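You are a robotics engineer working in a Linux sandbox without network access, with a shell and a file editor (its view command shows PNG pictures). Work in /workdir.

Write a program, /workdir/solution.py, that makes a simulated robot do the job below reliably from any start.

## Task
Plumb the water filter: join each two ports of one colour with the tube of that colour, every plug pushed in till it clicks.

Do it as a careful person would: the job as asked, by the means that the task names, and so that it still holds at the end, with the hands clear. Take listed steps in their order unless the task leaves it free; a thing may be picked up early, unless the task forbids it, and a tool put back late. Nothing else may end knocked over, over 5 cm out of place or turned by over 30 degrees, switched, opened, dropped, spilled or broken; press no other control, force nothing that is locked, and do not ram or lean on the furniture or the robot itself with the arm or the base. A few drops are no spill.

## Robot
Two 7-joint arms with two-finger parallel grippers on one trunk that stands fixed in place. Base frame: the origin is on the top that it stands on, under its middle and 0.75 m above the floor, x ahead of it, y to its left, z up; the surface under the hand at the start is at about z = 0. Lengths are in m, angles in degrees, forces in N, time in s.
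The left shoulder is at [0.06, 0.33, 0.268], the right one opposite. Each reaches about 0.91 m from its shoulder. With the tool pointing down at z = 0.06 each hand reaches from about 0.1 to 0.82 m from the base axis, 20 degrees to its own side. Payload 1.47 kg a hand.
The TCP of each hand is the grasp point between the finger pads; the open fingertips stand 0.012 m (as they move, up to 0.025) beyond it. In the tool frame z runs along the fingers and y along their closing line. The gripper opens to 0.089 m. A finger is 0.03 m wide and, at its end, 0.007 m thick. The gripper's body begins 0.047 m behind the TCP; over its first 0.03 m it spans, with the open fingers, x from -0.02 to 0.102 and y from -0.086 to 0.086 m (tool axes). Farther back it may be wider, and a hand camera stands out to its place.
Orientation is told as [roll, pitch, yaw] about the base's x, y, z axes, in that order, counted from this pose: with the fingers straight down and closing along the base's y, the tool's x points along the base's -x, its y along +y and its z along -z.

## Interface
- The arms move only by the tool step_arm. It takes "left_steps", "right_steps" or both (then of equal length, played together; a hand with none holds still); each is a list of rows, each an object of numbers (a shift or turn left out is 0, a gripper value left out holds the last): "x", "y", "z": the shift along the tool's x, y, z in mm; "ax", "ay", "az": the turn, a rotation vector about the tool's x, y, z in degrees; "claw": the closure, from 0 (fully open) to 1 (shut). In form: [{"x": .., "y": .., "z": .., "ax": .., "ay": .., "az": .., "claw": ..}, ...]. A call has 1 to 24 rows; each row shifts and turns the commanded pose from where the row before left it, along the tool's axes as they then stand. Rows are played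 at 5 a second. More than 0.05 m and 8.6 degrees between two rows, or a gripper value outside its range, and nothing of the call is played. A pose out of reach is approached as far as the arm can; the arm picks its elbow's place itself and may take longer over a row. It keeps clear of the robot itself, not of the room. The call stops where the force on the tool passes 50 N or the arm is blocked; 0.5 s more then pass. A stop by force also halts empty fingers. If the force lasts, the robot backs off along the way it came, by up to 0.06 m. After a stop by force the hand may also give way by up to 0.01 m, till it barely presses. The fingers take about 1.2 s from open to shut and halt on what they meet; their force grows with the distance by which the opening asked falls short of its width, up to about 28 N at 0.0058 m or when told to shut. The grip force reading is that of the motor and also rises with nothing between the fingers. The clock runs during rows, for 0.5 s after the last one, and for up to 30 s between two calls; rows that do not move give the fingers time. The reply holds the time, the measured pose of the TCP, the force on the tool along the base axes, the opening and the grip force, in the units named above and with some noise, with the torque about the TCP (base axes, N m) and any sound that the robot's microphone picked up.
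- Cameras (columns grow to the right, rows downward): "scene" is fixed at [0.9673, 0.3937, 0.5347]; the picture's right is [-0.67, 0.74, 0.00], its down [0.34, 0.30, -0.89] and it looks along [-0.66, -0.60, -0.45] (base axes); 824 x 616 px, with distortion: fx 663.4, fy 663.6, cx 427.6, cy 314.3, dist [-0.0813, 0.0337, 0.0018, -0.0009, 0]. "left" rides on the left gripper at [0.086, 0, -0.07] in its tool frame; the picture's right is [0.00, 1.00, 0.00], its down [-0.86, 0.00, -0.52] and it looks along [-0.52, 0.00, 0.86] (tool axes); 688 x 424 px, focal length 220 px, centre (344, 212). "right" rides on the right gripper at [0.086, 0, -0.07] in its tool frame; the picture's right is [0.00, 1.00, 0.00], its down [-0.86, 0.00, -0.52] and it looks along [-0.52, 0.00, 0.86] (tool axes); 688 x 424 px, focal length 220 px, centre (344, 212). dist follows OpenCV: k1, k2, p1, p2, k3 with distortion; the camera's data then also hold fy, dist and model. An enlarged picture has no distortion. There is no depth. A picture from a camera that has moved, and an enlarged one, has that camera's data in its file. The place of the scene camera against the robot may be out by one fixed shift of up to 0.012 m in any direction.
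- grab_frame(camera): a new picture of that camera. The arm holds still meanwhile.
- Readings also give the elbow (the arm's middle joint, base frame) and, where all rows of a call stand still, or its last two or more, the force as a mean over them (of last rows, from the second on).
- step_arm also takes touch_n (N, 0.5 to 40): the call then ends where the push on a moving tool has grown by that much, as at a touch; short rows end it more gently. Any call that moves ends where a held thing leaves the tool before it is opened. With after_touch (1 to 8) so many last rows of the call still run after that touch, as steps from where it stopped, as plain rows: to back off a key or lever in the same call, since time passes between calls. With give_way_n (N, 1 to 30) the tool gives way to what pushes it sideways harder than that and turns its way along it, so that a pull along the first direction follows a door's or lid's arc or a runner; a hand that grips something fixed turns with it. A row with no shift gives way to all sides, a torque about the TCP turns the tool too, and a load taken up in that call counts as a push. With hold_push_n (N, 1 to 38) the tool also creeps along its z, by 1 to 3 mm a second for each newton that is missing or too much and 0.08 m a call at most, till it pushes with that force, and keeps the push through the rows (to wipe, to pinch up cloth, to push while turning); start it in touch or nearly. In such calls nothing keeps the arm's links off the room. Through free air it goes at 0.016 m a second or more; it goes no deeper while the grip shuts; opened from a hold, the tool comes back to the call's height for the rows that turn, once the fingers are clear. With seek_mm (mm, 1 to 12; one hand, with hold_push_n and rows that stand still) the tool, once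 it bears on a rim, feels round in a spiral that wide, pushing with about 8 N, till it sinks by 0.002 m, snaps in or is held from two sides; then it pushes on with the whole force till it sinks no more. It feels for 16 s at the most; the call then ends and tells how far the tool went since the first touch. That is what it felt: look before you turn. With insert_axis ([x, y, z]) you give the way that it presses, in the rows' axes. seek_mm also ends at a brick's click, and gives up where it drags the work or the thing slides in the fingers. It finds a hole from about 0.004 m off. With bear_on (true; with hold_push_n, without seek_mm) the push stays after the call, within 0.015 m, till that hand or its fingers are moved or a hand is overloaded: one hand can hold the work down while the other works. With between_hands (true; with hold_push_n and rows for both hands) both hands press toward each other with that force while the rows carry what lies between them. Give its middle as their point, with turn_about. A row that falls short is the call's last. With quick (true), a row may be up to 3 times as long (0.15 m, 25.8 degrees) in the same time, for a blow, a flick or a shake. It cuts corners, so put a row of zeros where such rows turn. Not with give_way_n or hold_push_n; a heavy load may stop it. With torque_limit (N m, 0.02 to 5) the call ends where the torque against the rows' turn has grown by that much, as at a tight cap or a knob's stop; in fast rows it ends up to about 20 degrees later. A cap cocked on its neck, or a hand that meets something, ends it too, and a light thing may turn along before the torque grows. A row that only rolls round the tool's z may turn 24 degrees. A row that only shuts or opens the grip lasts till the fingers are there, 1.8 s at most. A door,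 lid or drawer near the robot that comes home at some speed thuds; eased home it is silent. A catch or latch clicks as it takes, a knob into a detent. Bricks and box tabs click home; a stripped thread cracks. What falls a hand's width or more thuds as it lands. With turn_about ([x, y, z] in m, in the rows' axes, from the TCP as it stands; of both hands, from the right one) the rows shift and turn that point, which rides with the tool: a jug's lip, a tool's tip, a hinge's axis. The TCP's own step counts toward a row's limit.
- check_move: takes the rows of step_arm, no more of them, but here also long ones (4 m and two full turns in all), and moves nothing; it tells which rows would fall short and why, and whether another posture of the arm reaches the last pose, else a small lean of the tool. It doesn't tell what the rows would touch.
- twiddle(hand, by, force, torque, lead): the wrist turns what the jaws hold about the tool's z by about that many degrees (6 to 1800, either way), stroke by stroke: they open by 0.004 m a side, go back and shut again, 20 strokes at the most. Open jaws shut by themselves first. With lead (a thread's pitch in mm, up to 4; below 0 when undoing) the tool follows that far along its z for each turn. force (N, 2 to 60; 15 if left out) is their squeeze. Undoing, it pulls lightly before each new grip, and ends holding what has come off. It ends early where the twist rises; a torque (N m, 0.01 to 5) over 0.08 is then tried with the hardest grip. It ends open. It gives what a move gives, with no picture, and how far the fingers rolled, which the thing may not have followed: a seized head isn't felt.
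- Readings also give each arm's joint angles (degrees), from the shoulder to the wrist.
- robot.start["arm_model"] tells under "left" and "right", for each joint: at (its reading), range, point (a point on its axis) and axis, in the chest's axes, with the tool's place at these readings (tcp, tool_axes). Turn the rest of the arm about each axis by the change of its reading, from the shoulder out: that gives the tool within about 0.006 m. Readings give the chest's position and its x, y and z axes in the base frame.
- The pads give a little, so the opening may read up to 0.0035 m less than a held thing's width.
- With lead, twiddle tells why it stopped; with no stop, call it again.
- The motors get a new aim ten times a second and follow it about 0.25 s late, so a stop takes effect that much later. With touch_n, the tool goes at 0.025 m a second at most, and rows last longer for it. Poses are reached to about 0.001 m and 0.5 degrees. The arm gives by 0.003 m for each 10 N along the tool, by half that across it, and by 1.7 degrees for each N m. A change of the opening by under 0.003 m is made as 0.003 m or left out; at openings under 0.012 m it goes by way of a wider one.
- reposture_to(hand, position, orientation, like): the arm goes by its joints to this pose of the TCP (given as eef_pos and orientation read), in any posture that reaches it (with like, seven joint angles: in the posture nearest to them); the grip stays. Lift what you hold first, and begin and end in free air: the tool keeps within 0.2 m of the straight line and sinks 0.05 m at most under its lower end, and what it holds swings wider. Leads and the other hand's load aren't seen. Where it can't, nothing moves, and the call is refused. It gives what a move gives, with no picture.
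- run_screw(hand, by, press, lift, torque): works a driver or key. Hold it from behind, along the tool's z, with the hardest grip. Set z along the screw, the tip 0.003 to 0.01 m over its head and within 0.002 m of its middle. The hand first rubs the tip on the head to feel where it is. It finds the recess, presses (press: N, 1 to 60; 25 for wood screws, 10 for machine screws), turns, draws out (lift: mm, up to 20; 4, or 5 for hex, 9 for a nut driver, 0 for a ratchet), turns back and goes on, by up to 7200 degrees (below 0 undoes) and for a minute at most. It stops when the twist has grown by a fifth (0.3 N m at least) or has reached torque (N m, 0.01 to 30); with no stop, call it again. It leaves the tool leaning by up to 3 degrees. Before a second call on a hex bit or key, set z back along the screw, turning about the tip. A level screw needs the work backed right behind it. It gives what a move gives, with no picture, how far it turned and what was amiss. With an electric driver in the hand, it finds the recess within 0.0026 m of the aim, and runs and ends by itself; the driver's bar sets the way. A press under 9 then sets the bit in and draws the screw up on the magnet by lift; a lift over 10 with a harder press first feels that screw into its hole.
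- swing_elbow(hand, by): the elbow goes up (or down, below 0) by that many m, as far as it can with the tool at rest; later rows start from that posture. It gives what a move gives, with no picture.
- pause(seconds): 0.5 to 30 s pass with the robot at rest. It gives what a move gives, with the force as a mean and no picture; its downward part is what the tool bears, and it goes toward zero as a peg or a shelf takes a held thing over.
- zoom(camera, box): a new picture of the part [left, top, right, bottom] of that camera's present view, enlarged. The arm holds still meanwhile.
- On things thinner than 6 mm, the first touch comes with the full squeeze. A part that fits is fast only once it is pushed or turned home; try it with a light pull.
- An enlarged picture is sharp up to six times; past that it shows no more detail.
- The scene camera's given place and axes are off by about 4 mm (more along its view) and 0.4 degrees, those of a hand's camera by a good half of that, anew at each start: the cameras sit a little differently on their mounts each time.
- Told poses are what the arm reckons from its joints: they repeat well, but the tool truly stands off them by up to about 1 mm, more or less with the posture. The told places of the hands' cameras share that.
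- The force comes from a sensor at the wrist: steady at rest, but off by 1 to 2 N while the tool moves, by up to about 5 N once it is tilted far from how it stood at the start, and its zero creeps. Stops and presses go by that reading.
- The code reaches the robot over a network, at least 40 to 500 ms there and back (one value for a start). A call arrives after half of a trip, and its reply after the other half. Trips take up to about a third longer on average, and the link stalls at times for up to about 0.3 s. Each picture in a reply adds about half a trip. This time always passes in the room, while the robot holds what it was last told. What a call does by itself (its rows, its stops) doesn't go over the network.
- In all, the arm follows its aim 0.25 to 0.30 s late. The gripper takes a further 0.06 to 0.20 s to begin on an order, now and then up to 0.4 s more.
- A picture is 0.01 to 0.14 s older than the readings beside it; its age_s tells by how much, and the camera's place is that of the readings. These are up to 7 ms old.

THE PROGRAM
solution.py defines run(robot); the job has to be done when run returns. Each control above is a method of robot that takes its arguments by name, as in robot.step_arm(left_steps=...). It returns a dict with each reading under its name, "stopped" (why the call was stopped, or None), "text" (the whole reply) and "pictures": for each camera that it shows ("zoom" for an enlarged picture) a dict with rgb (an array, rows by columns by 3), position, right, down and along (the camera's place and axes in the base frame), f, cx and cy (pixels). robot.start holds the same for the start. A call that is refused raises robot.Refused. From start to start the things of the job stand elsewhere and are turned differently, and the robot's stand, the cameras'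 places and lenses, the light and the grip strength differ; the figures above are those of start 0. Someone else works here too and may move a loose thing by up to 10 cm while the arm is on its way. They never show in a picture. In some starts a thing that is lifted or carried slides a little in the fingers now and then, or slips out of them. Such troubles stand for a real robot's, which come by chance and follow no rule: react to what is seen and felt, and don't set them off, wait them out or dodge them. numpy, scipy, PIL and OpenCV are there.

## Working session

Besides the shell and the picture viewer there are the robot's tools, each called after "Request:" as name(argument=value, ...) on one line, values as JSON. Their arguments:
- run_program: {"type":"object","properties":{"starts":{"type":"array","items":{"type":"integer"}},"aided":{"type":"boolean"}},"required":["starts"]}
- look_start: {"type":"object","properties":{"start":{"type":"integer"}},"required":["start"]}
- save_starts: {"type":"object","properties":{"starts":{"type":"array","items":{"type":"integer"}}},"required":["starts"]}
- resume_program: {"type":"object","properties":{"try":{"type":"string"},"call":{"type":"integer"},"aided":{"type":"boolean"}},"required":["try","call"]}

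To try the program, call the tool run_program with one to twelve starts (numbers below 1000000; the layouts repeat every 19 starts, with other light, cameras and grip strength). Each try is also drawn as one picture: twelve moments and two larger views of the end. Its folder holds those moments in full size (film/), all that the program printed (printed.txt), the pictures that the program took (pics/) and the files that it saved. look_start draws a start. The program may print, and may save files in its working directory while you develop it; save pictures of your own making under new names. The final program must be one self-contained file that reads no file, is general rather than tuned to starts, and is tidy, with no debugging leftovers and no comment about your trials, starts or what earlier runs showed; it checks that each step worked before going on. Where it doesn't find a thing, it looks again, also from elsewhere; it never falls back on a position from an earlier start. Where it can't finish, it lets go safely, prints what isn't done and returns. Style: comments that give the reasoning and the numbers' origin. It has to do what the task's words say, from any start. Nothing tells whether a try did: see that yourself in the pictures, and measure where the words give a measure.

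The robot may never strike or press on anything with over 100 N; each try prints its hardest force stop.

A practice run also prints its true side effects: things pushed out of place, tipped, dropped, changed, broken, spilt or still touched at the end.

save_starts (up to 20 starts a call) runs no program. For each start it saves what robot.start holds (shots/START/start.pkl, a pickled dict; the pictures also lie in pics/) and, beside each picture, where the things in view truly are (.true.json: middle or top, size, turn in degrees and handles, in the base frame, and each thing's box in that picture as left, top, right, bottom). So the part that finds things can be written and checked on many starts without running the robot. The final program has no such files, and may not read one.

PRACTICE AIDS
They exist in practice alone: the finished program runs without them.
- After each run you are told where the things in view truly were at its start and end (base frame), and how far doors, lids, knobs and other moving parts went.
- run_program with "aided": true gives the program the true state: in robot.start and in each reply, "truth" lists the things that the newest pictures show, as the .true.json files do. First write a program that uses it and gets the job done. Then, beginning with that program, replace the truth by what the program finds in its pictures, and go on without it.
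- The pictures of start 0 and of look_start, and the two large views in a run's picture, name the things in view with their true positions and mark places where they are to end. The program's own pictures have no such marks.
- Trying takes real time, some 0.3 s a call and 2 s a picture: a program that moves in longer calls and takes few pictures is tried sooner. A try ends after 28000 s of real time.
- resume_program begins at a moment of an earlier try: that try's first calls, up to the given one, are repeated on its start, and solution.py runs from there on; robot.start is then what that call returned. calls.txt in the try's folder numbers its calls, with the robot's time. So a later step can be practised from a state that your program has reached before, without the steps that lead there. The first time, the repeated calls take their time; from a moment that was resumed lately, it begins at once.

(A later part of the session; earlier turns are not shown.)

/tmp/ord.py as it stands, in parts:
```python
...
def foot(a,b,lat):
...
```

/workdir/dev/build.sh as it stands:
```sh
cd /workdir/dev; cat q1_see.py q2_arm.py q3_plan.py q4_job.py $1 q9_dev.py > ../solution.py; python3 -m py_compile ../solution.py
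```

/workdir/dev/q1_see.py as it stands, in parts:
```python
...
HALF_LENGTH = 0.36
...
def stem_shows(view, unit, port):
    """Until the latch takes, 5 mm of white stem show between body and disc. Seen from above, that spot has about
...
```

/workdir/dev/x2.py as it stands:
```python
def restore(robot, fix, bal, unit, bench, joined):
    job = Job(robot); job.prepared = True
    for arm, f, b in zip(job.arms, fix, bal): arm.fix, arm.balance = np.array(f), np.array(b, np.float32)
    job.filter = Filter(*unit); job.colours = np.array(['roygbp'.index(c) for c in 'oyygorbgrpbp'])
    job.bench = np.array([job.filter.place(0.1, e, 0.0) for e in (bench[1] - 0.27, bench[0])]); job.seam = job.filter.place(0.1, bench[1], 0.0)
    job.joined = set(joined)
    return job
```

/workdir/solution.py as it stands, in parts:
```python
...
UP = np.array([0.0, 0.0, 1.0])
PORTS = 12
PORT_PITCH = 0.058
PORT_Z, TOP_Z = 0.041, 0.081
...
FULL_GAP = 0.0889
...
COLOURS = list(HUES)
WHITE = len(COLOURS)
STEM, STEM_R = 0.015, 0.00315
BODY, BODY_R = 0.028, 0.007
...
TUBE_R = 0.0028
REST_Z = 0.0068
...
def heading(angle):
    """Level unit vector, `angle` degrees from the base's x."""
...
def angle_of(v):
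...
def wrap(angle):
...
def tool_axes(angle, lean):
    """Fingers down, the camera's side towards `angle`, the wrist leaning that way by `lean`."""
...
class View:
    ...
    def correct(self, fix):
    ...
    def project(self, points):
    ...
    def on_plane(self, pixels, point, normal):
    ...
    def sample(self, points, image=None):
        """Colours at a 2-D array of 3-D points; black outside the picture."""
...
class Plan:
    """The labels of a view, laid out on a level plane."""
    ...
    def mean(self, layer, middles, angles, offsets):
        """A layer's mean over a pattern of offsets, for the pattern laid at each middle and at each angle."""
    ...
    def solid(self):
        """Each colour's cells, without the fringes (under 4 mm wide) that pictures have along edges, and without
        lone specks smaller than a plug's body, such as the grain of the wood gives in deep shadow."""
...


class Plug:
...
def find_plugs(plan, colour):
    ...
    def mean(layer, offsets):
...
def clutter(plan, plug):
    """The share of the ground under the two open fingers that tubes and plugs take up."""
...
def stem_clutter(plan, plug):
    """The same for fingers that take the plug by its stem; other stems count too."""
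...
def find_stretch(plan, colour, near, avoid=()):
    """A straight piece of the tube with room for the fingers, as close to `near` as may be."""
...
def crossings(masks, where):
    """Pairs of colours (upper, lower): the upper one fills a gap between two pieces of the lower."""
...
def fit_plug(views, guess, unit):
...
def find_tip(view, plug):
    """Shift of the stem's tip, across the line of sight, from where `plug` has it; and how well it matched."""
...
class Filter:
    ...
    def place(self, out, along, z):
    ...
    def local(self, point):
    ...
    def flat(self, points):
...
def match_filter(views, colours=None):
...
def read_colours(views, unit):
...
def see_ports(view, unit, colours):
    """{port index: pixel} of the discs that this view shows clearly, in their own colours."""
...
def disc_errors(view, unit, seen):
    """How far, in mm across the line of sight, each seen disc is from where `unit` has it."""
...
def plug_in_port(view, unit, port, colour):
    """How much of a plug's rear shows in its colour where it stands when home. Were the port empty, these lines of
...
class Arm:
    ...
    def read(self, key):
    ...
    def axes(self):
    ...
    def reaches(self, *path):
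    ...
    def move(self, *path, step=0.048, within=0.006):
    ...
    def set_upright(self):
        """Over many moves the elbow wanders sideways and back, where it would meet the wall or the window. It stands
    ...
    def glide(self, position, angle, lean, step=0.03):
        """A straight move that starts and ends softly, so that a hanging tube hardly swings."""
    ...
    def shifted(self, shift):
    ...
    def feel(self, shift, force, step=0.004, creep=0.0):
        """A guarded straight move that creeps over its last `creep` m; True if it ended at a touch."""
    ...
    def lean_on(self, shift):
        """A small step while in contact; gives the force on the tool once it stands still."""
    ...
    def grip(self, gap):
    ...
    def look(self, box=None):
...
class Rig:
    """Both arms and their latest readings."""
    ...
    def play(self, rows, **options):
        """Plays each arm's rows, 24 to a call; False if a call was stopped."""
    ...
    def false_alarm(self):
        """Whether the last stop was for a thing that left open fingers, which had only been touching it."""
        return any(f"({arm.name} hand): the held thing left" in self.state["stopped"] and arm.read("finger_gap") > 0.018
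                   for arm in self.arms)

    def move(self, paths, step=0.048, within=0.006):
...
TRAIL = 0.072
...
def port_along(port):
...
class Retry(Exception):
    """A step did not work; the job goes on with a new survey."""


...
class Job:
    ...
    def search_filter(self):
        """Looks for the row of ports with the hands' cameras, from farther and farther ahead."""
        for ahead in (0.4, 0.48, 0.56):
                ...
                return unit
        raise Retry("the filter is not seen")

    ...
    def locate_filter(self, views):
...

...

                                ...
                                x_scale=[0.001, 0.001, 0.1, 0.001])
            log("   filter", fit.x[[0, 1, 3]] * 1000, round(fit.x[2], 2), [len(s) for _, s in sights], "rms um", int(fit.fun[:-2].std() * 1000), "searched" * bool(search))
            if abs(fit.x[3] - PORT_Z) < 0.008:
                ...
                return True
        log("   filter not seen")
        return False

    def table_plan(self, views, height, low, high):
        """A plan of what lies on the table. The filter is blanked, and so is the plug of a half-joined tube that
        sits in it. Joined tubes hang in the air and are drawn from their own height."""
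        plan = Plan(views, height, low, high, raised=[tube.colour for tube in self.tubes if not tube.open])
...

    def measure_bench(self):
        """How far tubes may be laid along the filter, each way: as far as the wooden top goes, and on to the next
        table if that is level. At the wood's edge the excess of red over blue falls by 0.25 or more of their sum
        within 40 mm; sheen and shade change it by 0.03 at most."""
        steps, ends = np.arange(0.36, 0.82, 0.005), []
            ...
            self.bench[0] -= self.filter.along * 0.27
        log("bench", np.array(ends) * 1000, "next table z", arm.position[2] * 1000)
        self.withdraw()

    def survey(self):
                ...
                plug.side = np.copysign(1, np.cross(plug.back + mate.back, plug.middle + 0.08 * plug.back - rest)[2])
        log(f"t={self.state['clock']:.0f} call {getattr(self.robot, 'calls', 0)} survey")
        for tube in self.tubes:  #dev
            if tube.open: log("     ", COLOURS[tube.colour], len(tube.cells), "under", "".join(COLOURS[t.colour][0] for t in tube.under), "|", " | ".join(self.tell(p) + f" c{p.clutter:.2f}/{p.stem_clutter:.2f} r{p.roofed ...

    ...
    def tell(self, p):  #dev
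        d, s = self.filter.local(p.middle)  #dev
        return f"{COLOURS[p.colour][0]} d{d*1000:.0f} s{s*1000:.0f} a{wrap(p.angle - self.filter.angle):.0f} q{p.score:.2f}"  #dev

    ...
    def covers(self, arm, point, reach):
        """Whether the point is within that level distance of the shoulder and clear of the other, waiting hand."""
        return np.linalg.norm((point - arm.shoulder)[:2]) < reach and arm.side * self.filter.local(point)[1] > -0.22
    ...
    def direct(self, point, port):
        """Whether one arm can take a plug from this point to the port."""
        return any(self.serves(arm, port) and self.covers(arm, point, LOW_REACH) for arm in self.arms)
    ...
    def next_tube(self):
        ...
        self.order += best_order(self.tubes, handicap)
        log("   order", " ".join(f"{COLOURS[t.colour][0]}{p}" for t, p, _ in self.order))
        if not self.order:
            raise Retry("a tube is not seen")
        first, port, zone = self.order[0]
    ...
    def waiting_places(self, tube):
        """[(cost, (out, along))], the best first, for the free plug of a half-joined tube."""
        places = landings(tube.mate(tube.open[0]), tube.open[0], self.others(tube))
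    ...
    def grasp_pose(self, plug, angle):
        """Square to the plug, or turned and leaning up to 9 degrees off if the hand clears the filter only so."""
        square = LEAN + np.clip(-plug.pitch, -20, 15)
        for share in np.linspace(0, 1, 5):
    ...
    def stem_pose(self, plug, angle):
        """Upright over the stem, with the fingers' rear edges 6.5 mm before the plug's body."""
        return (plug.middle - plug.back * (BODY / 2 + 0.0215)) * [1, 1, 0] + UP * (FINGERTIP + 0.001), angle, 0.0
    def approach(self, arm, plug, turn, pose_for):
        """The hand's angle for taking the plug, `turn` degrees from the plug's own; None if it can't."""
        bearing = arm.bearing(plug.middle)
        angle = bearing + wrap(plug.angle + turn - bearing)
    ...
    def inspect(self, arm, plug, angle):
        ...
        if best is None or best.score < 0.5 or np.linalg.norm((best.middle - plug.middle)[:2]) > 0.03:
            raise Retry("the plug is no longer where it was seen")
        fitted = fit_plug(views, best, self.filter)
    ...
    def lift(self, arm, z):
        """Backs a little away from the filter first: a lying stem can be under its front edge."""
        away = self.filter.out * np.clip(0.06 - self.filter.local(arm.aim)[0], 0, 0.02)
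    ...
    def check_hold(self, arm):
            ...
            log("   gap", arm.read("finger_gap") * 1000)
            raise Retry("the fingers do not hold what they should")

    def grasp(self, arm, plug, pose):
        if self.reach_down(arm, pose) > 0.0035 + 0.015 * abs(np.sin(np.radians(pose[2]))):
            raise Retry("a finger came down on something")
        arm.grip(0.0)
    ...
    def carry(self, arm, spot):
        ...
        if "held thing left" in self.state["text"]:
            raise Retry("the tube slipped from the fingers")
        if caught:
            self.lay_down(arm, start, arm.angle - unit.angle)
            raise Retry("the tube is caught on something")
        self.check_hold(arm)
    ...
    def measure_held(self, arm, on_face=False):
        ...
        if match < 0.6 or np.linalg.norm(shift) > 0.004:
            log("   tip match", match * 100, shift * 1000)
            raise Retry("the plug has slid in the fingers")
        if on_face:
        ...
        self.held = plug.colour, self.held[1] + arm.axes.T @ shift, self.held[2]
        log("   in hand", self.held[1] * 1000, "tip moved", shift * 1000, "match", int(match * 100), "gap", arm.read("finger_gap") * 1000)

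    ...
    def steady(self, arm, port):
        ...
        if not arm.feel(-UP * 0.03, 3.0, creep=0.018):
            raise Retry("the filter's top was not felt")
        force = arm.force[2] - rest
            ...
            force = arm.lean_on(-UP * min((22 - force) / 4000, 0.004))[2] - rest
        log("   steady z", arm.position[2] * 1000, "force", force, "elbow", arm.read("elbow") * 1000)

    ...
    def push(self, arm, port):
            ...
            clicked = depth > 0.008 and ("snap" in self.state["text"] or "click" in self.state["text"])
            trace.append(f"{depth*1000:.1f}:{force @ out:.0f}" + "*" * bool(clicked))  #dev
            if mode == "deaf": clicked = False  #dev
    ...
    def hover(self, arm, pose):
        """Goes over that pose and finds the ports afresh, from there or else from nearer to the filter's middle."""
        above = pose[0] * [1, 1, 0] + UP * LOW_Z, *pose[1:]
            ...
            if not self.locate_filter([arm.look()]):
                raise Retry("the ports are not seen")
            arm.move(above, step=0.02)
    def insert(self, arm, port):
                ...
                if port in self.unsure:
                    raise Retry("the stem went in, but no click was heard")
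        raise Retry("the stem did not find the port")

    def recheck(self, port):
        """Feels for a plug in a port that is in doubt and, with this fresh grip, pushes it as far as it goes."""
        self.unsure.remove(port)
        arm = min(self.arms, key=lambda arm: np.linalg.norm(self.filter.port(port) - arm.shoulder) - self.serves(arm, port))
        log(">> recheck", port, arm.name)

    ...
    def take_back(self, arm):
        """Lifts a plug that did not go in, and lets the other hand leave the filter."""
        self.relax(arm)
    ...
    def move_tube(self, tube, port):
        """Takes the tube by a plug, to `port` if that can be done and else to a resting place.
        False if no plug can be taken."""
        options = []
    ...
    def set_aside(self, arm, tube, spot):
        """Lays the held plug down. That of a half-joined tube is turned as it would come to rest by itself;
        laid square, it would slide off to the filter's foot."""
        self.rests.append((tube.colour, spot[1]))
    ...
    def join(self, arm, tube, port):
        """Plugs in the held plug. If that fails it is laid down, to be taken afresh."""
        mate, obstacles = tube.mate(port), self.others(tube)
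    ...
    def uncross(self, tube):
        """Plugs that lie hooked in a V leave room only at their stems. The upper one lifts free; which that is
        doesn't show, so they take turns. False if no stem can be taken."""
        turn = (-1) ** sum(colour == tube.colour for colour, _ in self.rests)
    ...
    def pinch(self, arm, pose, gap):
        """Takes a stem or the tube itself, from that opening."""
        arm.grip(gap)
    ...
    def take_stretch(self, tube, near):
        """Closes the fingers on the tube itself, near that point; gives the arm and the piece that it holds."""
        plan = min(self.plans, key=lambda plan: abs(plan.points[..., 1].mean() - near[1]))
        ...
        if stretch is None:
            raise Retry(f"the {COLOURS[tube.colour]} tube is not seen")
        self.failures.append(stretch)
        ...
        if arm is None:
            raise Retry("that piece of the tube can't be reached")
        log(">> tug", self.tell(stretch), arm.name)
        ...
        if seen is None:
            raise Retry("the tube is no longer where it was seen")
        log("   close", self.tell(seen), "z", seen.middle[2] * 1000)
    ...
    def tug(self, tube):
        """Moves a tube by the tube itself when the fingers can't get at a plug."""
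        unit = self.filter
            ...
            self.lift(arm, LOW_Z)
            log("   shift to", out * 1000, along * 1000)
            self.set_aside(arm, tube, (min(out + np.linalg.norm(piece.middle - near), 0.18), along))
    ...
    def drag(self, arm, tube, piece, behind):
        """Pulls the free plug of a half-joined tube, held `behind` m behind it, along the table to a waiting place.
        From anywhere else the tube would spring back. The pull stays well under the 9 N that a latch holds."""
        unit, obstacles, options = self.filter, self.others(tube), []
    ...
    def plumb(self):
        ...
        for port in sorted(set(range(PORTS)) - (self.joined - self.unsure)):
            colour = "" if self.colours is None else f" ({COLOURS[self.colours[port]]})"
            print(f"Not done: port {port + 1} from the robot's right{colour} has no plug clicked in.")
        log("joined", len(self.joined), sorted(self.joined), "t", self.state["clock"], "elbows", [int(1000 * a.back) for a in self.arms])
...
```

```bash
cd /workdir && cat > dev/q4_job.py <<'EOF'


# ---------------------------------------------------------------------------------------------------------------------
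# The job

PATIENCE = 20  # rounds without a new click before giving up: enough to lay every tube aside three times
OPEN_GAP = 0.022  # 4 mm of room on either side of a plug's body; wider fingers would land on its neighbours
FINGERTIP = 0.0245  # how far the fingertips stand beyond the TCP at such openings
GRIP_BACK = 0.005  # gripped this far behind its middle, a plug goes home with the fingers 4 mm clear of the face
LEAN = 4.0  # the wrist leans away from the filter by this much, to clear its top edge
LOW_Z = 0.105  # the TCP's height at which the fingertips pass 0.03 m over the joined plugs
HIGH_Z = 0.34  # and that at which a tube, hanging from one plug, clears the others
HIGH_REACH, LOW_REACH = 0.6, 0.69  # how far from its shoulder an upright hand works at that height, and on the bench
# Openings that show a good hold, allowing for the pads' give: on a plug's body, and on its stem or the tube.
PLUG_GAP, TUBE_GAP = (0.011, 0.0162), (0.0038, 0.0075)
STIFFNESS = 4000  # of an arm in contact, in N/m: it gives 3 mm for 10 N along the tool and half that across it
# Parts of a hand camera's view: the bench from a lookout, six ports, a plug under the hand, and the stem in the hand.
WIDE_BOX, PORTS_BOX = (120, 5, 568, 281), (194, 44, 494, 229)
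CLOSE_BOX, HELD_BOX = (229, 130, 459, 272), (263, 222, 425, 322)
# Corners of the nearly shut fingers, the gripper's body and the camera, in the tool's axes.
HAND = np.array([(x, side * y, z) for side in (-1, 1) for x, y, z in (
    (-0.015, 0.02, 0.025), (0.015, 0.02, 0.025), (-0.02, 0.035, -0.02), (0.02, 0.035, -0.02), (-0.02, 0.065, -0.047),
    (0.102, 0.065, -0.047), (-0.04, 0.065, -0.1), (0.04, 0.065, -0.1), (-0.04, 0.03, -0.083), (0.12, 0.03, -0.08))])


class Retry(Exception):
    """A step did not work; the job goes on with a new survey."""


def log(*a):  #dev
    print(*[np.round(x, 1) if isinstance(x, (np.ndarray, float, np.floating)) else x for x in a], flush=True)  #dev
#dev
#dev
class Job:
    """What is known of the bench, and the steps of the work."""

    def __init__(self, robot):
        self.robot, self.rig = robot, Rig(robot)
        self.arms, self.state = self.rig.arms, self.rig.state
        self.filter = self.colours = None
        self.bench = self.seam = None  # the two ends of the room for laying tubes, and the wooden top's edge in it
        self.tubes, self.plans, self.order = [], [], []  # of the last survey
        self.held = self.held_gap = None  # the plug in the hand as (colour, middle, back) in the tool's axes
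        # Ports: with a plug clicked in, to be pushed again, and found firm by such a second push.
        self.joined, self.unsure, self.checked = set(), set(), set()
        self.failures, self.rests = [], []  # grips that did not work, and (colour, along) of each laying aside
        self.setbacks, self.prepared, self.finished = 0, False, False

    def other(self, arm):
        return self.arms[arm is self.arms[0]]

    @property
    def wall(self):
        """How far along the filter the wall stands, at the bench's left end. Until it is seen it is taken as near."""
        return 0.64 if self.bench is None else self.filter.local(self.bench[1])[1]

    def tell(self, p):  #dev
        d, s = self.filter.local(p.middle)  #dev
        return f"{COLOURS[p.colour][0]} d{d*1000:.0f} s{s*1000:.0f} a{wrap(p.angle - self.filter.angle):.0f} q{p.score:.2f}"  #dev
#dev
    # -- Seeing -------------------------------------------------------------------------------------------------------

    def lookout(self, arm, along=0.46):
        """A pose from which the camera looks down on the bench, and where an idle hand waits. After each setback
        the spot is another, so that what was hidden or in a glare is seen from elsewhere."""
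        out, aside = ((0.0, 0.0), (0.04, 0.04), (-0.02, 0.08))[self.setbacks % 3]
        along = min(arm.side * (along + aside), self.wall - 0.18)
        return self.filter.place(0.12 + out, along, 0.29), self.filter.angle, -10.0

    def look_down(self, along):
        self.rig.move({arm: [self.lookout(arm, along)] for arm in self.arms})
        for arm in self.arms:
            arm.set_upright()
        return [arm.look(WIDE_BOX) for arm in self.arms]

    def search_filter(self):
        """Looks for the row of ports with the hands' cameras, from farther and farther ahead."""
        for ahead in (0.4, 0.48, 0.56):
            self.rig.move({arm: [(np.array([ahead, arm.side * 0.2, 0.3]), 0.0, 0.0)] for arm in self.arms})
            unit = match_filter([arm.look() for arm in self.arms])
            if unit:
                return unit
        raise Retry("the filter is not seen")

    def prepare(self):
        """Finds what needs finding only once: the ports' colours, the cameras' errors and the bench's ends."""
        scene = View(self.robot.grab_frame(camera="scene")["pictures"]["scene"])
        self.filter = match_filter([scene]) or self.search_filter()
        views = self.look_down(0.25)
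        for arm, view in zip(self.arms, views):
            arm.balance = view.balance  # kept, since close views show too little wood
        self.colours = read_colours(views + [scene], self.filter)
        self.filter = match_filter(views, self.colours) or self.search_filter()
        log("".join(COLOURS[c][0] for c in self.colours))
        for arm in self.arms:
            self.calibrate(arm)
        self.measure_bench()
        self.prepared = True

    def calibrate(self, arm):
        """A camera sits some 2 mm off its told place, which is more than a port forgives. Four unlike views of the
        ports give that error together with the filter's pose."""
        unit, idle, sights = self.filter, self.other(arm), []
        middle = np.clip(arm.side * 0.12, *(arm.shoulder[1] - unit.middle[1] + np.array([-0.25, 0.25])))
        for out, along, z, turn, lean in ((0.2, 0, 0.2, 0, 22), (0.13, -0.08, 0.1, -35, 15),
                                          (0.13, 0.08, 0.1, 35, 15), (0.06, 0, 0.095, 0, 10)):
            pose = unit.place(out, middle + along, z), unit.angle + turn, lean
            self.rig.move({arm: [pose], idle: [self.lookout(idle)]})
            view = arm.look()
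            seen = see_ports(view, unit, self.colours)
            if seen:
                sights.append((view, seen))
        if len(sights) < 2:
            raise Retry("the ports are not seen from close by")

        def residuals(p):
            errors = [p[4:7] / 0.01, p[7:] / 0.017, [(p[3] - PORT_Z) / 0.003]]  # weak priors: 10 mm, 1 degree, 3 mm
            for view, seen in sights:
                view.correct(p[4:])
                errors.append(disc_errors(view, Filter(*p[:4]), seen))
            return np.concatenate(errors)

        fit = least_squares(residuals, [*unit.middle[:2], unit.angle, PORT_Z, *np.zeros(6)], loss="soft_l1",
                            f_scale=0.5, x_scale=[0.001, 0.001, 0.1] + [0.001] * 7)
        self.filter, arm.fix = Filter(*fit.x[:4]), fit.x[4:]
        print(arm.name, "fix", np.round(arm.fix, 5).tolist(), "bal", np.round(arm.balance.astype(float), 3).tolist())  #dev
        log("cal", [len(s) for _, s in sights], "rms um", fit.fun[7:].std() * 1000, self.filter.middle * 1000, self.filter.angle)
        arm.move(arm.shifted(UP * 0.1))

    def locate_filter(self, views):
        """The filter stands loose, so its pose is taken afresh from the discs in these views: first where it was
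        last seen, then anywhere. False if it isn't found."""
        for search in (False, True):
            unit = match_filter(views, self.colours) if search else self.filter
            if unit is None:
                break
            sights = [(view, seen) for view in views if (seen := see_ports(view, unit, self.colours))]
            if sum(len(seen) for _, seen in sights) < 2:
                continue

            def residuals(p):
                priors = [(p[3] - PORT_Z) / 0.003, (p[2] - unit.angle) / 3]
                return np.concatenate([disc_errors(view, Filter(*p), seen) for view, seen in sights] + [priors])

            fit = least_squares(residuals, [*unit.middle[:2], unit.angle, PORT_Z], loss="soft_l1", f_scale=0.5,
                                x_scale=[0.001, 0.001, 0.1, 0.001])
            log("   filter", fit.x[[0, 1, 3]] * 1000, round(fit.x[2], 2), [len(s) for _, s in sights], "rms um", int(fit.fun[:-2].std() * 1000), "searched" * bool(search))
            if abs(fit.x[3] - PORT_Z) < 0.008:  # ports at another height would be something else
                self.filter = Filter(*fit.x)
                return True
        log("   filter not seen")
        return False

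    def measure_bench(self):
        """How far tubes may be laid along the filter, each way: as far as the wooden top goes, and on to the next
        table if a touch finds that level. At the wood's edge the excess of red over blue falls by 0.25 or more of
        their sum within 40 mm; sheen and shade change it by 0.03 at most."""
        unit, steps, ends = self.filter, np.arange(HALF_LENGTH, 0.82, 0.005), []
        for arm, view in zip(self.arms, self.look_down(0.46)):
            points = [[unit.place(out, arm.side * step, 0.0) for out in np.arange(0, 0.25, 0.01)] for step in steps]
            red, _, blue = (view.sample(np.array(points)) * view.balance).transpose(2, 0, 1)
            warmth = np.quantile((red - blue) / (red + blue + 1), 0.8, axis=1)
            fall = np.convolve(warmth, np.repeat([-0.25, 0.25], 4), "valid")
            ends.append(arm.side * steps[fall.argmax() + 4 if fall.max() > 0.1 else -1])
        self.bench = np.array([unit.place(0.1, end, 0.0) for end in sorted(ends)])
        self.seam, arm = self.bench[0].copy(), self.arms[1]
        spot = self.seam - unit.along * 0.1
        arm.grip(OPEN_GAP)
        arm.move((spot + UP * 0.2, unit.angle, 0.0), (spot + UP * 0.06, unit.angle, 0.0))
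        if arm.feel(-UP * 0.045, 3.0, creep=0.02) and abs(arm.position[2] - FINGERTIP) < 0.005:
            self.bench[0] -= unit.along * 0.27  # a tube then lies within 0.07 m of the spot that was felt
        log("bench", np.array(ends) * 1000, "next table z", arm.position[2] * 1000)
        self.withdraw()

    def table_plan(self, views, height, low, high):
        """A plan of what lies on the table. The filter is blanked, and so is the plug of a half-joined tube that
        sits in it. Joined tubes hang in the air and are drawn from their own height."""
        plan = Plan(views, height, low, high, raised=[tube.colour for tube in self.tubes if not tube.open])
        out, along = self.filter.local(plan.points)
        plan.layers[:, (out < 0.003) & (np.abs(along) < HALF_LENGTH + 0.01)] = 0
        for view in views:
            share = (view.origin[2] - PORT_Z) / (view.origin[2] - height)
            out, along = self.filter.local(view.origin + (plan.points - view.origin) * share)
            for port in self.joined:
                if self.tubes[self.colours[port]].open:
                    body = (out < BODY + 0.004) & (np.abs(along - port_along(port)) < BODY_R + 0.004)
                    plan.layers[self.colours[port], body] = 0
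        return plan

    def survey(self):
        """Four pictures from above, each covering 0.3 m of the bench, give the filter, the tubes and their plugs."""
        views = self.look_down(0.16)
        self.locate_filter(views)
        views += self.look_down(0.46)
        for port in self.joined - self.checked:
            if not any(plug_in_port(view, self.filter, port, self.colours[port]) for view in views):
                log("!! not seated", port)
                self.unsure.add(port)
        self.tubes = [Tube(colour, [port for port in range(PORTS) if self.colours[port] == colour], self.joined)
                      for colour in range(WHITE)]
        self.plans = [self.table_plan([view], REST_Z, view.origin - [0.3, 0.31, 0], view.origin + [0.17, 0.31, 0])
                      for view in views]
        self.trace_tubes(views)
        self.assign_plugs(views)
        log(f"t={self.state['clock']:.0f} call {getattr(self.robot, 'calls', 0)} survey")
        for tube in self.tubes:  #dev
            if tube.open: log("     ", COLOURS[tube.colour], len(tube.cells), "under", "".join(COLOURS[t.colour][0] for t in tube.under), "|", " | ".join(self.tell(p) + f" c{p.clutter:.2f}/{p.stem_clutter:.2f} r{p.roofed:.1f} {p.side:+.0f}" for p in tube.plugs))  #dev

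    def trace_tubes(self, views):
        """Each tube's cells and what it lies under. Every spot is taken from the view that is most nearly over it."""
        sides = np.array([view.origin[1] for view in views])
        for index, plan in enumerate(self.plans):
            own = np.abs(plan.points[..., 1:2] - sides).argmin(-1) == index
            own &= self.filter.local(plan.points)[0] < 0.34  # no tube reaches farther out than its length
            for upper, lower in crossings(plan.solid, own):
                if self.tubes[upper].open:
                    self.tubes[lower].under.add(self.tubes[upper])
            for tube, mask in zip(self.tubes, plan.solid):
                points = plan.points[::2, ::2][(own & (mask > 0))[::2, ::2]]
                tube.cells = np.r_[tube.cells, self.filter.flat(points)]

    def assign_plugs(self, views):
        """Gives each tube its best-seen free plugs, no more of them than it has open ports."""
        found = []
        for view, plan in zip(views, self.plans):
            for tube in self.tubes:
                for plug in find_plugs(plan, tube.colour) if tube.open else []:
                    plug.clutter, plug.stem_clutter = clutter(plan, plug), stem_clutter(plan, plug)
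                    found.append((plug.score - 0.5 * abs(plug.middle[1] - view.origin[1]), plug))
        for _, plug in sorted(found, key=lambda entry: -entry[0]):
            tube = self.tubes[plug.colour]
            new = all(np.linalg.norm(plug.middle - other.middle) > 0.011 for other in tube.plugs)
            if new and plug.score > 0.65 and len(tube.plugs) < len(tube.open) and len(tube.cells):
                tube.plugs.append(plug)
        arcs = self.obstacles(tube for tube in self.tubes if not tube.open)
        for tube in self.tubes:
            for plug, mate in zip(tube.plugs, tube.plugs[::-1]):
                plug.roofed = crowding(arcs, footprint(self.filter.flat(plug.middle), plug.angle - self.filter.angle))
                # The side is judged 0.08 m up the legs of the U, since the plugs themselves may lie crossed.
                rest = self.filter.place(*tube.cells.mean(0), 0.0) if mate is plug else mate.middle + 0.08 * mate.back
                plug.side = np.copysign(1, np.cross(plug.back + mate.back, plug.middle + 0.08 * plug.back - rest)[2])

    def look_over(self):
        """A last, closer look at all plugs from about 23 degrees off the vertical, in case one has come unlatched."""
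        unit = self.filter
        self.rig.move({arm: [(unit.place(0.02, arm.side * 3 * PORT_PITCH, 0.28), unit.angle, 15.0)]
                       for arm in self.arms})
        left, right = (arm.look(PORTS_BOX) for arm in self.arms)
        self.locate_filter([left, right])
        self.unsure |= {port for port in self.joined - self.checked
                        if stem_shows(left if port_along(port) > 0 else right, self.filter, port)}

    # -- Deciding -----------------------------------------------------------------------------------------------------
    #
    # Costs share one scale: about 0.25 for one more round of work, and 1 for a grip that is unlikely to succeed.

    def obstacles(self, tubes):
        return cKDTree(np.concatenate([NOWHERE] + [tube.cells for tube in tubes]))

    def others(self, tube):
        return self.obstacles(other for other in self.tubes if other is not tube)

    def covers(self, arm, point, reach):
        """Whether the point is within that level distance of the shoulder and clear of the other, waiting hand."""
        return np.linalg.norm((point - arm.shoulder)[:2]) < reach and arm.side * self.filter.local(point)[1] > -0.22

    def serves(self, arm, port):
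        """Whether the arm can lower a hanging tube to this port: at most three ports into the other arm's half."""
        before = self.filter.port(port) + self.filter.out * 0.05
        return arm.side * port_along(port) > -0.18 and self.covers(arm, before, HIGH_REACH + 0.02)

    def direct(self, point, port):
        """Whether one arm can take a plug from this point to the port."""
        return any(self.serves(arm, port) and self.covers(arm, point, LOW_REACH) for arm in self.arms)

    def failed(self, plug):
        """How often a grip has failed on this plug where it lies now."""
        return sum(other.colour == plug.colour and np.linalg.norm((other.middle - plug.middle)[:2]) < 0.012
                   for other in self.failures)

    def rested(self, tube, along, within):
        """How often the tube has been laid down about there, so that a place that didn't help is given up."""
        return sum(colour == tube.colour and abs(rest - along) < within for colour, rest in self.rests)

    def difficulty(self, plug):
        """From 0 for a plug that lies free; from 1 on, as after two failed grips, it isn't tried."""
        return 5 * plug.clutter + 0.4 * plug.roofed + max(0.85 - plug.score, 0) + 0.6 * self.failed(plug)

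    def next_tube(self):
        """(tube, port) to be handled now; the port is None where the tube has to be moved aside.
        A half-joined tube comes first. Of tubes that are in the way, the topmost goes first."""
        handicap = dict.fromkeys(range(PORTS), 0.4)
        for tube in self.tubes:
            for plug in tube.plugs:
                port = tube.port_for(plug)
                handicap[port] = 0.3 * min(self.difficulty(plug), 1) + 0.2 * (not self.direct(plug.middle, port))
        begun = [tube for tube in self.tubes if len(tube.open) == 1]
        self.order = [(tube, tube.open[0], port_along(np.array(tube.ports))) for tube in begun]
        self.order += best_order(self.tubes, handicap)
        log("   order", " ".join(f"{COLOURS[t.colour][0]}{p}" for t, p, _ in self.order))
        if not self.order:
            raise Retry("a tube is not seen")
        first, port, zone = self.order[0]
        loose = [tube for tube, _, _ in self.order if len(tube.open) == 2]
        blockers = [tube for tube in loose if tube.blocks(first, zone)]
        if begun or not blockers:
            return first, port
        tube = blockers[-1]
        for _ in loose:
            tube = next((upper for upper in loose if upper in tube.under and tube not in upper.under), tube)
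        return tube, None

    def waiting_places(self, tube):
        """[(cost, (out, along))], the best first, for the free plug of a half-joined tube."""
        places = landings(tube.mate(tube.open[0]), tube.open[0], self.others(tube))
        return sorted((cost + 0.3 * self.rested(tube, spot[1], 0.005), spot) for cost, spot in places)

    def resting_place(self, arm, tube, side):
        """(cost, (out, along)) of the best place for this arm to lay a loose tube down by the plug on that side:
        near its port, clear of other tubes, and out of the zones of those that are to be joined before it."""
        rank = [step[0] for step in self.order].index(tube)
        port, obstacles = self.order[rank][1], self.others(tube)
        # Lying on a tube costs most where that one is needed earlier.
        prices = {other: 0.15 for other in self.tubes if not other.open}
        prices.update({step[0]: 0.6 if index < rank else 0.3 for index, step in enumerate(self.order) if index != rank})
        first, seam = self.filter.local(np.array([self.bench[0], self.seam]))[1]
        options = [(np.inf, (0.1, 0.0))]
        # The margins keep the trailing plug on the table, and the wide open hand off the wall.
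        for along in np.arange(first + 0.11, self.wall - 0.12 - TRAIL * (side < 0), 0.01):
            beside = along - side * TRAIL
            low, high = min(along, beside) - 0.025, max(along, beside) + 0.025
            shared = 0.05 * abs(along - port_along(port)) + 0.3 * self.rested(tube, along, 0.03)
            shared += 0.2 * (min(abs(along - seam), abs(beside - seam)) < 0.025)
            shared += sum(0.25 if index else 2.0 for index, (_, _, zone) in enumerate(self.order[:rank])
                          if low < zone[1] and high > zone[0])
            for out in (0.06, 0.085, 0.11, 0.135, 0.16):
                point = self.filter.place(out, along, 0.0)
                if self.covers(arm, point, HIGH_REACH + 0.03):
                    cost = shared + 0.3 * abs(out - 0.085) + (0.2 if rank else 2.0) * (not self.direct(point, port))
                    cost += crowding(obstacles, footprint((out, along)))
                    cost += 0.3 * crowding(obstacles, footprint((out, beside)))
                    cost += sum(prices[other] for other in prices if other.lies_in(low, high, out - 0.03, out + 0.2))
                    options.append((cost, (out, along)))
        return min(options)

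    def hand_is_clear(self, position, angle, lean):
        """Clear of the wall, of the filter's body and of its canisters, which stand 0.03 m back and 0.24 m high."""
        points = position + HAND @ tool_axes(angle, lean).T
        (out, along), z = self.filter.local(points), points[:, 2]
        low = ((out < 0.004) & (z < TOP_Z + 0.005)) | ((out < -0.026) & (z < 0.24))
        return not ((low & (np.abs(along) < HALF_LENGTH + 0.03)) | (along > self.wall - 0.015)).any()

    def grasp_pose(self, plug, angle):
        """Square to the plug, or turned and leaning up to 9 degrees off if the hand clears the filter only so.
        The fingertips end 6 mm under the plug's axis, just over the bench."""
        square = LEAN + np.clip(-plug.pitch, -20, 15)
        for share in np.linspace(0, 1, 5):
            turned = angle - share * np.clip(wrap(angle - self.filter.angle), -9, 9)
            lean = square + share * max(LEAN + 9 - square, 0)
            position = plug.middle + plug.back * GRIP_BACK - tool_axes(turned, lean)[:, 2] * (FINGERTIP - 0.006)
            if self.hand_is_clear(position, turned, lean):
                break
        return position, turned, lean

    def stem_pose(self, plug, angle):
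        """Upright over the stem, with the fingers' rear edges 6.5 mm before the plug's body."""
        return (plug.middle - plug.back * (BODY / 2 + 0.0215)) * [1, 1, 0] + UP * (FINGERTIP + 0.001), angle, 0.0

    def close_looks(self, plug, angle):
        """Two poses over the plug, 44 mm apart, for a stereo pair."""
        above = plug.middle * [1, 1, 0] + heading(angle) * 0.012 + UP * 0.1
        return [(above + heading(angle + 90) * side, angle, 8.0) for side in (-0.022, 0.022)]

    def approach(self, arm, plug, turn, pose_for):
        """The hand's angle for taking the plug, `turn` degrees from the plug's own; None if it can't.
        The wrist turns a little over 160 degrees either way from the arm's bearing."""
        bearing = arm.bearing(plug.middle)
        angle = bearing + wrap(plug.angle + turn - bearing)
        poses = self.close_looks(plug, angle) + [pose_for(plug, angle)]
        if abs(angle - bearing) < 160 and all(self.hand_is_clear(*pose) for pose in poses) and arm.reaches(*poses):
            return angle
        return None

    # -- Taking up and laying down ------------------------------------------------------------------------------------
    #
    # A touch is 3 N: the force reading is off by up to 2 N while the tool moves.

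    def close_views(self, arm, plug, angle):
        views = []
        arm.grip(OPEN_GAP)
        for pose in self.close_looks(plug, angle):
            arm.move(pose)
            views.append(arm.look(CLOSE_BOX))
        return views

    def inspect(self, arm, plug, angle):
        """The plug's exact pose, from close above. It may lie on other tubes, so several heights are tried; of two
        plugs side by side, the one nearer to the surveyed pose is meant."""
        views, near = self.close_views(arm, plug, angle), []
        for height in np.arange(REST_Z, 0.04, 0.006):
            near += find_plugs(self.table_plan(views, height, plug.middle - 0.07, plug.middle + 0.07), plug.colour)
        for other in near:
            other.score -= 4 * np.linalg.norm((other.tip - plug.tip)[:2]) + abs(wrap(other.angle - plug.angle)) / 300
        best = max(near, key=lambda other: other.score, default=None)
        if best is None or best.score < 0.5 or np.linalg.norm((best.middle - plug.middle)[:2]) > 0.03:
            raise Retry("the plug is no longer where it was seen")
        return fit_plug(views, best, self.filter)

    def reach_down(self, arm, pose):
        """Lowers the open fingers to the pose, by feel from above the joined plugs; gives how far short they end."""
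        above = max(0.08 - pose[0][2], 0.02)
        arm.move((pose[0] + UP * above, *pose[1:]), within=0.001)
        arm.feel(pose[0] - UP * 0.0015 - arm.aim, 3.0, creep=0.006)
        log("   down", bool(self.state["stopped"]), (arm.position - pose[0]) * 1000, "z", arm.position[2] * 1000, arm.force)
        return arm.position[2] - pose[0][2]

    def check_hold(self, arm):
        if not self.held_gap[0] < arm.gap < self.held_gap[1]:
            log("   gap", arm.gap * 1000)
            raise Retry("the fingers do not hold what they should")

    def grasp(self, arm, plug, pose):
        """Takes a plug by its body. More than 3.5 mm short (and a leaning finger's corner meets the bench sooner),
        the fingers would not reach under its axis. Shutting, they centre it between them."""
        if self.reach_down(arm, pose) > 0.0035 + 0.015 * abs(np.sin(np.radians(pose[2]))):
            raise Retry("a finger came down on something")
        arm.grip(0.0)
        middle, back = (arm.axes.T @ vector * [1, 0, 1] for vector in (plug.middle - arm.position, plug.back))
        self.held, self.held_gap = (plug.colour, middle, back / np.linalg.norm(back)), PLUG_GAP
        log("   gap", arm.gap * 1000, "held", middle * 1000, arm.force)

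    def pinch(self, arm, pose, gap):
        """Takes a stem or the tube itself, from that opening."""
        arm.grip(gap)
        self.reach_down(arm, pose)
        arm.grip(0.002)
        log("   gap", arm.gap * 1000)
        self.held_gap = TUBE_GAP
        self.check_hold(arm)

    def lift(self, arm):
        """Backs a little away from the filter first: a lying stem can be under its front edge."""
        away = self.filter.out * np.clip(0.06 - self.filter.local(arm.aim)[0], 0, 0.02)
        above = (arm.aim + away) * [1, 1, 0] + UP * LOW_Z
        arm.move(arm.shifted(away + UP * 0.002), (above, arm.angle, arm.lean), step=0.02)

    def pick(self, arm, plug, angle):
        self.failures.append(plug)  # until it is safely in the air
        seen = self.inspect(arm, plug, angle)
        log("   close", self.tell(seen), "z", seen.middle[2] * 1000, "pitch", seen.pitch)
        self.grasp(arm, seen, self.grasp_pose(seen, angle + wrap(seen.angle - plug.angle)))
        self.check_hold(arm)
        self.lift(arm)
        self.check_hold(arm)
        self.failures.pop()

    def carry(self, arm, spot):
        """Takes a loose tube, hanging from one plug, over the others; ends low over the spot. On the way down the
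        hand moves 0.04 m out, which draws the trailing plug out straight with its tip towards the filter."""
        def high(point):
            offset = (point - arm.shoulder) * [1, 1, 0]
            return arm.shoulder * [1, 1, 0] + offset * min(HIGH_REACH / np.linalg.norm(offset), 1) + UP * HIGH_Z

        unit = self.filter
        start, over = np.maximum(unit.flat(arm.aim), (0.06, -np.inf)), unit.place(*spot, 0.0) - unit.out * 0.04
        # A tube weighs next to nothing, so a pull that grows to a latch's strength means that it is caught.
        caught = arm.feel(high(unit.place(*start, 0.0)) - arm.aim, 10.0, step=0.02)
        log("   high", arm.force, arm.gap * 1000)
        if "held thing left" in self.state["text"]:
            raise Retry("the tube slipped from the fingers")
        if caught:
            self.lay_down(arm, start, arm.angle - unit.angle)
            raise Retry("the tube is caught on something")
        self.check_hold(arm)
        arm.glide(high(over), unit.angle, LEAN)
        self.check_hold(arm)
        arm.glide(over + UP * 0.23, unit.angle, LEAN, step=0.015)
        arm.glide(unit.place(*spot, LOW_Z), unit.angle, LEAN, step=0.02)
        self.check_hold(arm)

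    def lay_down(self, arm, spot, skew=0.0):
        """Lowers what is held till it or the fingertips touch, and lets go."""
        point, angle = self.filter.place(*spot, 0.0), self.filter.angle + skew
        arm.move((point + UP * LOW_Z, angle, LEAN), (point + UP * 0.075, angle, LEAN), step=0.02)
        arm.feel(-UP * 0.05, 3.0, creep=0.009)
        log("   laid z", arm.position[2] * 1000)
        arm.grip(OPEN_GAP)

    def set_aside(self, arm, tube, spot):
        """Lays the held plug down. That of a half-joined tube is turned as it would come to rest by itself;
        laid square, it would slide off to the filter's foot."""
        self.rests.append((tube.colour, spot[1]))
        if len(tube.open) == 2:
            self.carry(arm, spot)
            self.lay_down(arm, spot)
        else:
            self.lay_down(arm, (max(spot[0] + 0.01, 0.05), spot[1]), splay(spot[1] - tube.anchor))

    def withdraw(self):
        """Both hands let go and rise; what a broken-off step has left in the air is first laid down. The fingers
        back out from under the filter's edge, and open wide just over the arcs, so that no tube stays on them."""
        holding, self.held_gap = self.held_gap, None
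        for arm in sorted(self.arms, key=lambda arm: arm.gap):  # the hand that steadies the filter goes last
            arm.relax()
            if holding and 0.003 < arm.gap < 0.017 and arm.aim[2] > 0.07:
                spot = np.maximum(self.filter.flat(arm.aim), (0.06, -np.inf))
                log("!! laying down what is held")
                self.lay_down(arm, spot, arm.angle - self.filter.angle)
            if arm.gap < OPEN_GAP - 0.004:
                arm.grip(OPEN_GAP)
            if arm.aim[2] < 0.2 and self.filter:
                out = self.filter.local(arm.aim)[0]
                away = self.filter.out * np.clip(0.026 - out, 0, 0.012) * (arm.aim[2] < TOP_Z)
                clear = arm.aim * [1, 1, 0] + self.filter.out * max(0.075 - out, 0)
                arm.move(arm.shifted(away), arm.shifted(away + UP * 0.05),
                         (clear + UP * max(arm.aim[2] + 0.05, 0.12), arm.angle, arm.lean), step=0.025)
                arm.grip(FULL_GAP)
                arm.move((clear + UP * 0.24, arm.angle, arm.lean))
            elif arm.gap < FULL_GAP - 0.01:
                arm.grip(FULL_GAP)

    # -- Plugging in --------------------------------------------------------------------------------------------------

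    def held_plug(self, arm):
        colour, middle, back = self.held
        back = arm.axes @ back
        return Plug(colour, arm.position + arm.axes @ middle, angle_of(back), np.degrees(np.arcsin(back[2])))

    def measure_held(self, arm, on_face):
        """Corrects the held plug's place in the hand from where its tip is seen. One picture gives no depth, except
        while the tip rests on the filter's face."""
        view, plug = arm.look(HELD_BOX), self.held_plug(arm)
        shift, match = find_tip(view, plug)
        if match < 0.6 or np.linalg.norm(shift) > 0.004:
            log("   tip match", match * 100, shift * 1000)
            raise Retry("the plug has slid in the fingers")
        if on_face:
            shift = view.on_plane(view.project(plug.tip + shift), self.filter.middle, self.filter.out) - plug.tip
        self.held = plug.colour, self.held[1] + arm.axes.T @ shift, self.held[2]
        log("   in hand", self.held[1] * 1000, "tip moved", shift * 1000, "match", int(match * 100), "gap", arm.gap * 1000)

    def facing(self, port, distance):
        """The hand's pose that has the held plug square to the port, its tip `distance` from the face. The aim is
        0.7 mm high, by which the tip as felt lies under the tip as seen."""
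        _, middle, back = self.held
        lean = float(np.clip(np.degrees(np.arctan2(-back[2], back[0])), 0, 30))
        tip = tool_axes(self.filter.angle, lean) @ (middle - back * (BODY / 2 + STEM))
        return self.filter.port(port) + UP * 0.0007 + self.filter.out * distance - tip, self.filter.angle, lean

    def hover(self, arm, pose):
        """Goes over that pose and finds the ports afresh, from there or else from nearer to the filter's middle."""
        above = pose[0] * [1, 1, 0] + UP * LOW_Z, *pose[1:]
        arm.move(above, step=0.02)
        if not self.locate_filter([arm.look()]):
            inward = -np.sign(self.filter.local(arm.aim)[1]) * self.filter.along
            arm.move(arm.shifted(inward * 0.04 + (self.filter.out + UP) * 0.02), step=0.02)
            if not self.locate_filter([arm.look()]):
                raise Retry("the ports are not seen")
            arm.move(above, step=0.02)

    def steady(self, arm, port):
        """A latch takes about 15 N. Pushed near its middle the filter stands that; pushed near an end it would
        turn, so this arm's open hand bears on its top with 20 N, as far from the working hand as it reaches."""
        unit, along = self.filter, port_along(port)
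        if arm.side * along > -0.12:
            return
        spot = unit.place(-0.02, np.clip(along - 0.25 * np.sign(along), -0.06, 0.03), TOP_Z + 0.03)
        arm.move((spot + UP * 0.18 + unit.out * 0.04, unit.angle, 0.0), (spot, unit.angle, 0.0))
        rest = arm.force[2]
        if not arm.feel(-UP * 0.03, 3.0, creep=0.018):
            raise Retry("the filter's top was not felt")
        force = arm.force[2] - rest
        for _ in range(5):
            if force > 18:
                break
            force = arm.lean_on(-UP * min((22 - force) / STIFFNESS, 0.004))[2] - rest
        log("   steady z", arm.position[2] * 1000, "force", force, "elbow", arm.read("elbow") * 1000)

    def push(self, arm, port):
        """Pushes the stem in by 2 mm steps, giving way sideways; True at the click. 11 N within the first 4 mm
        mean that the tip is on the face. Deeper, the push may grow to 28 N, where the plug slides in the fingers.
        A stem that went in without a click leaves its port in doubt."""
        self.unsure.add(port)
        out = self.filter.out
        rest, force = arm.lean_on(np.zeros(3)), np.zeros(3)
        trace = []  #dev
        for _ in range(25):
            sideways = np.clip((force - out * (force @ out)) / STIFFNESS, -0.001, 0.001)
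            force = arm.lean_on(sideways - out * 0.002) - rest
            depth = -self.filter.local(self.held_plug(arm).tip)[0]
            clicked = depth > 0.008 and ("snap" in self.state["text"] or "click" in self.state["text"])
            trace.append(f"{depth*1000:.1f}:{force @ out:.0f}" + "*" * bool(clicked))  #dev
            if clicked or force @ out > (11 if depth < 0.004 else 28) or depth > STEM + 0.007:
                break
        log("   push", " ".join(trace), "side", force, "" if clicked else "FAILED")
        log("   offset", np.array([self.filter.out, self.filter.along, UP]) @ (self.held_plug(arm).tip - self.filter.port(port)) * 1000)
        if clicked:
            self.joined.add(port)
        if clicked or depth < 0.004:
            self.unsure.remove(port)
        arm.relax()
        return clicked

    def insert(self, arm, port):
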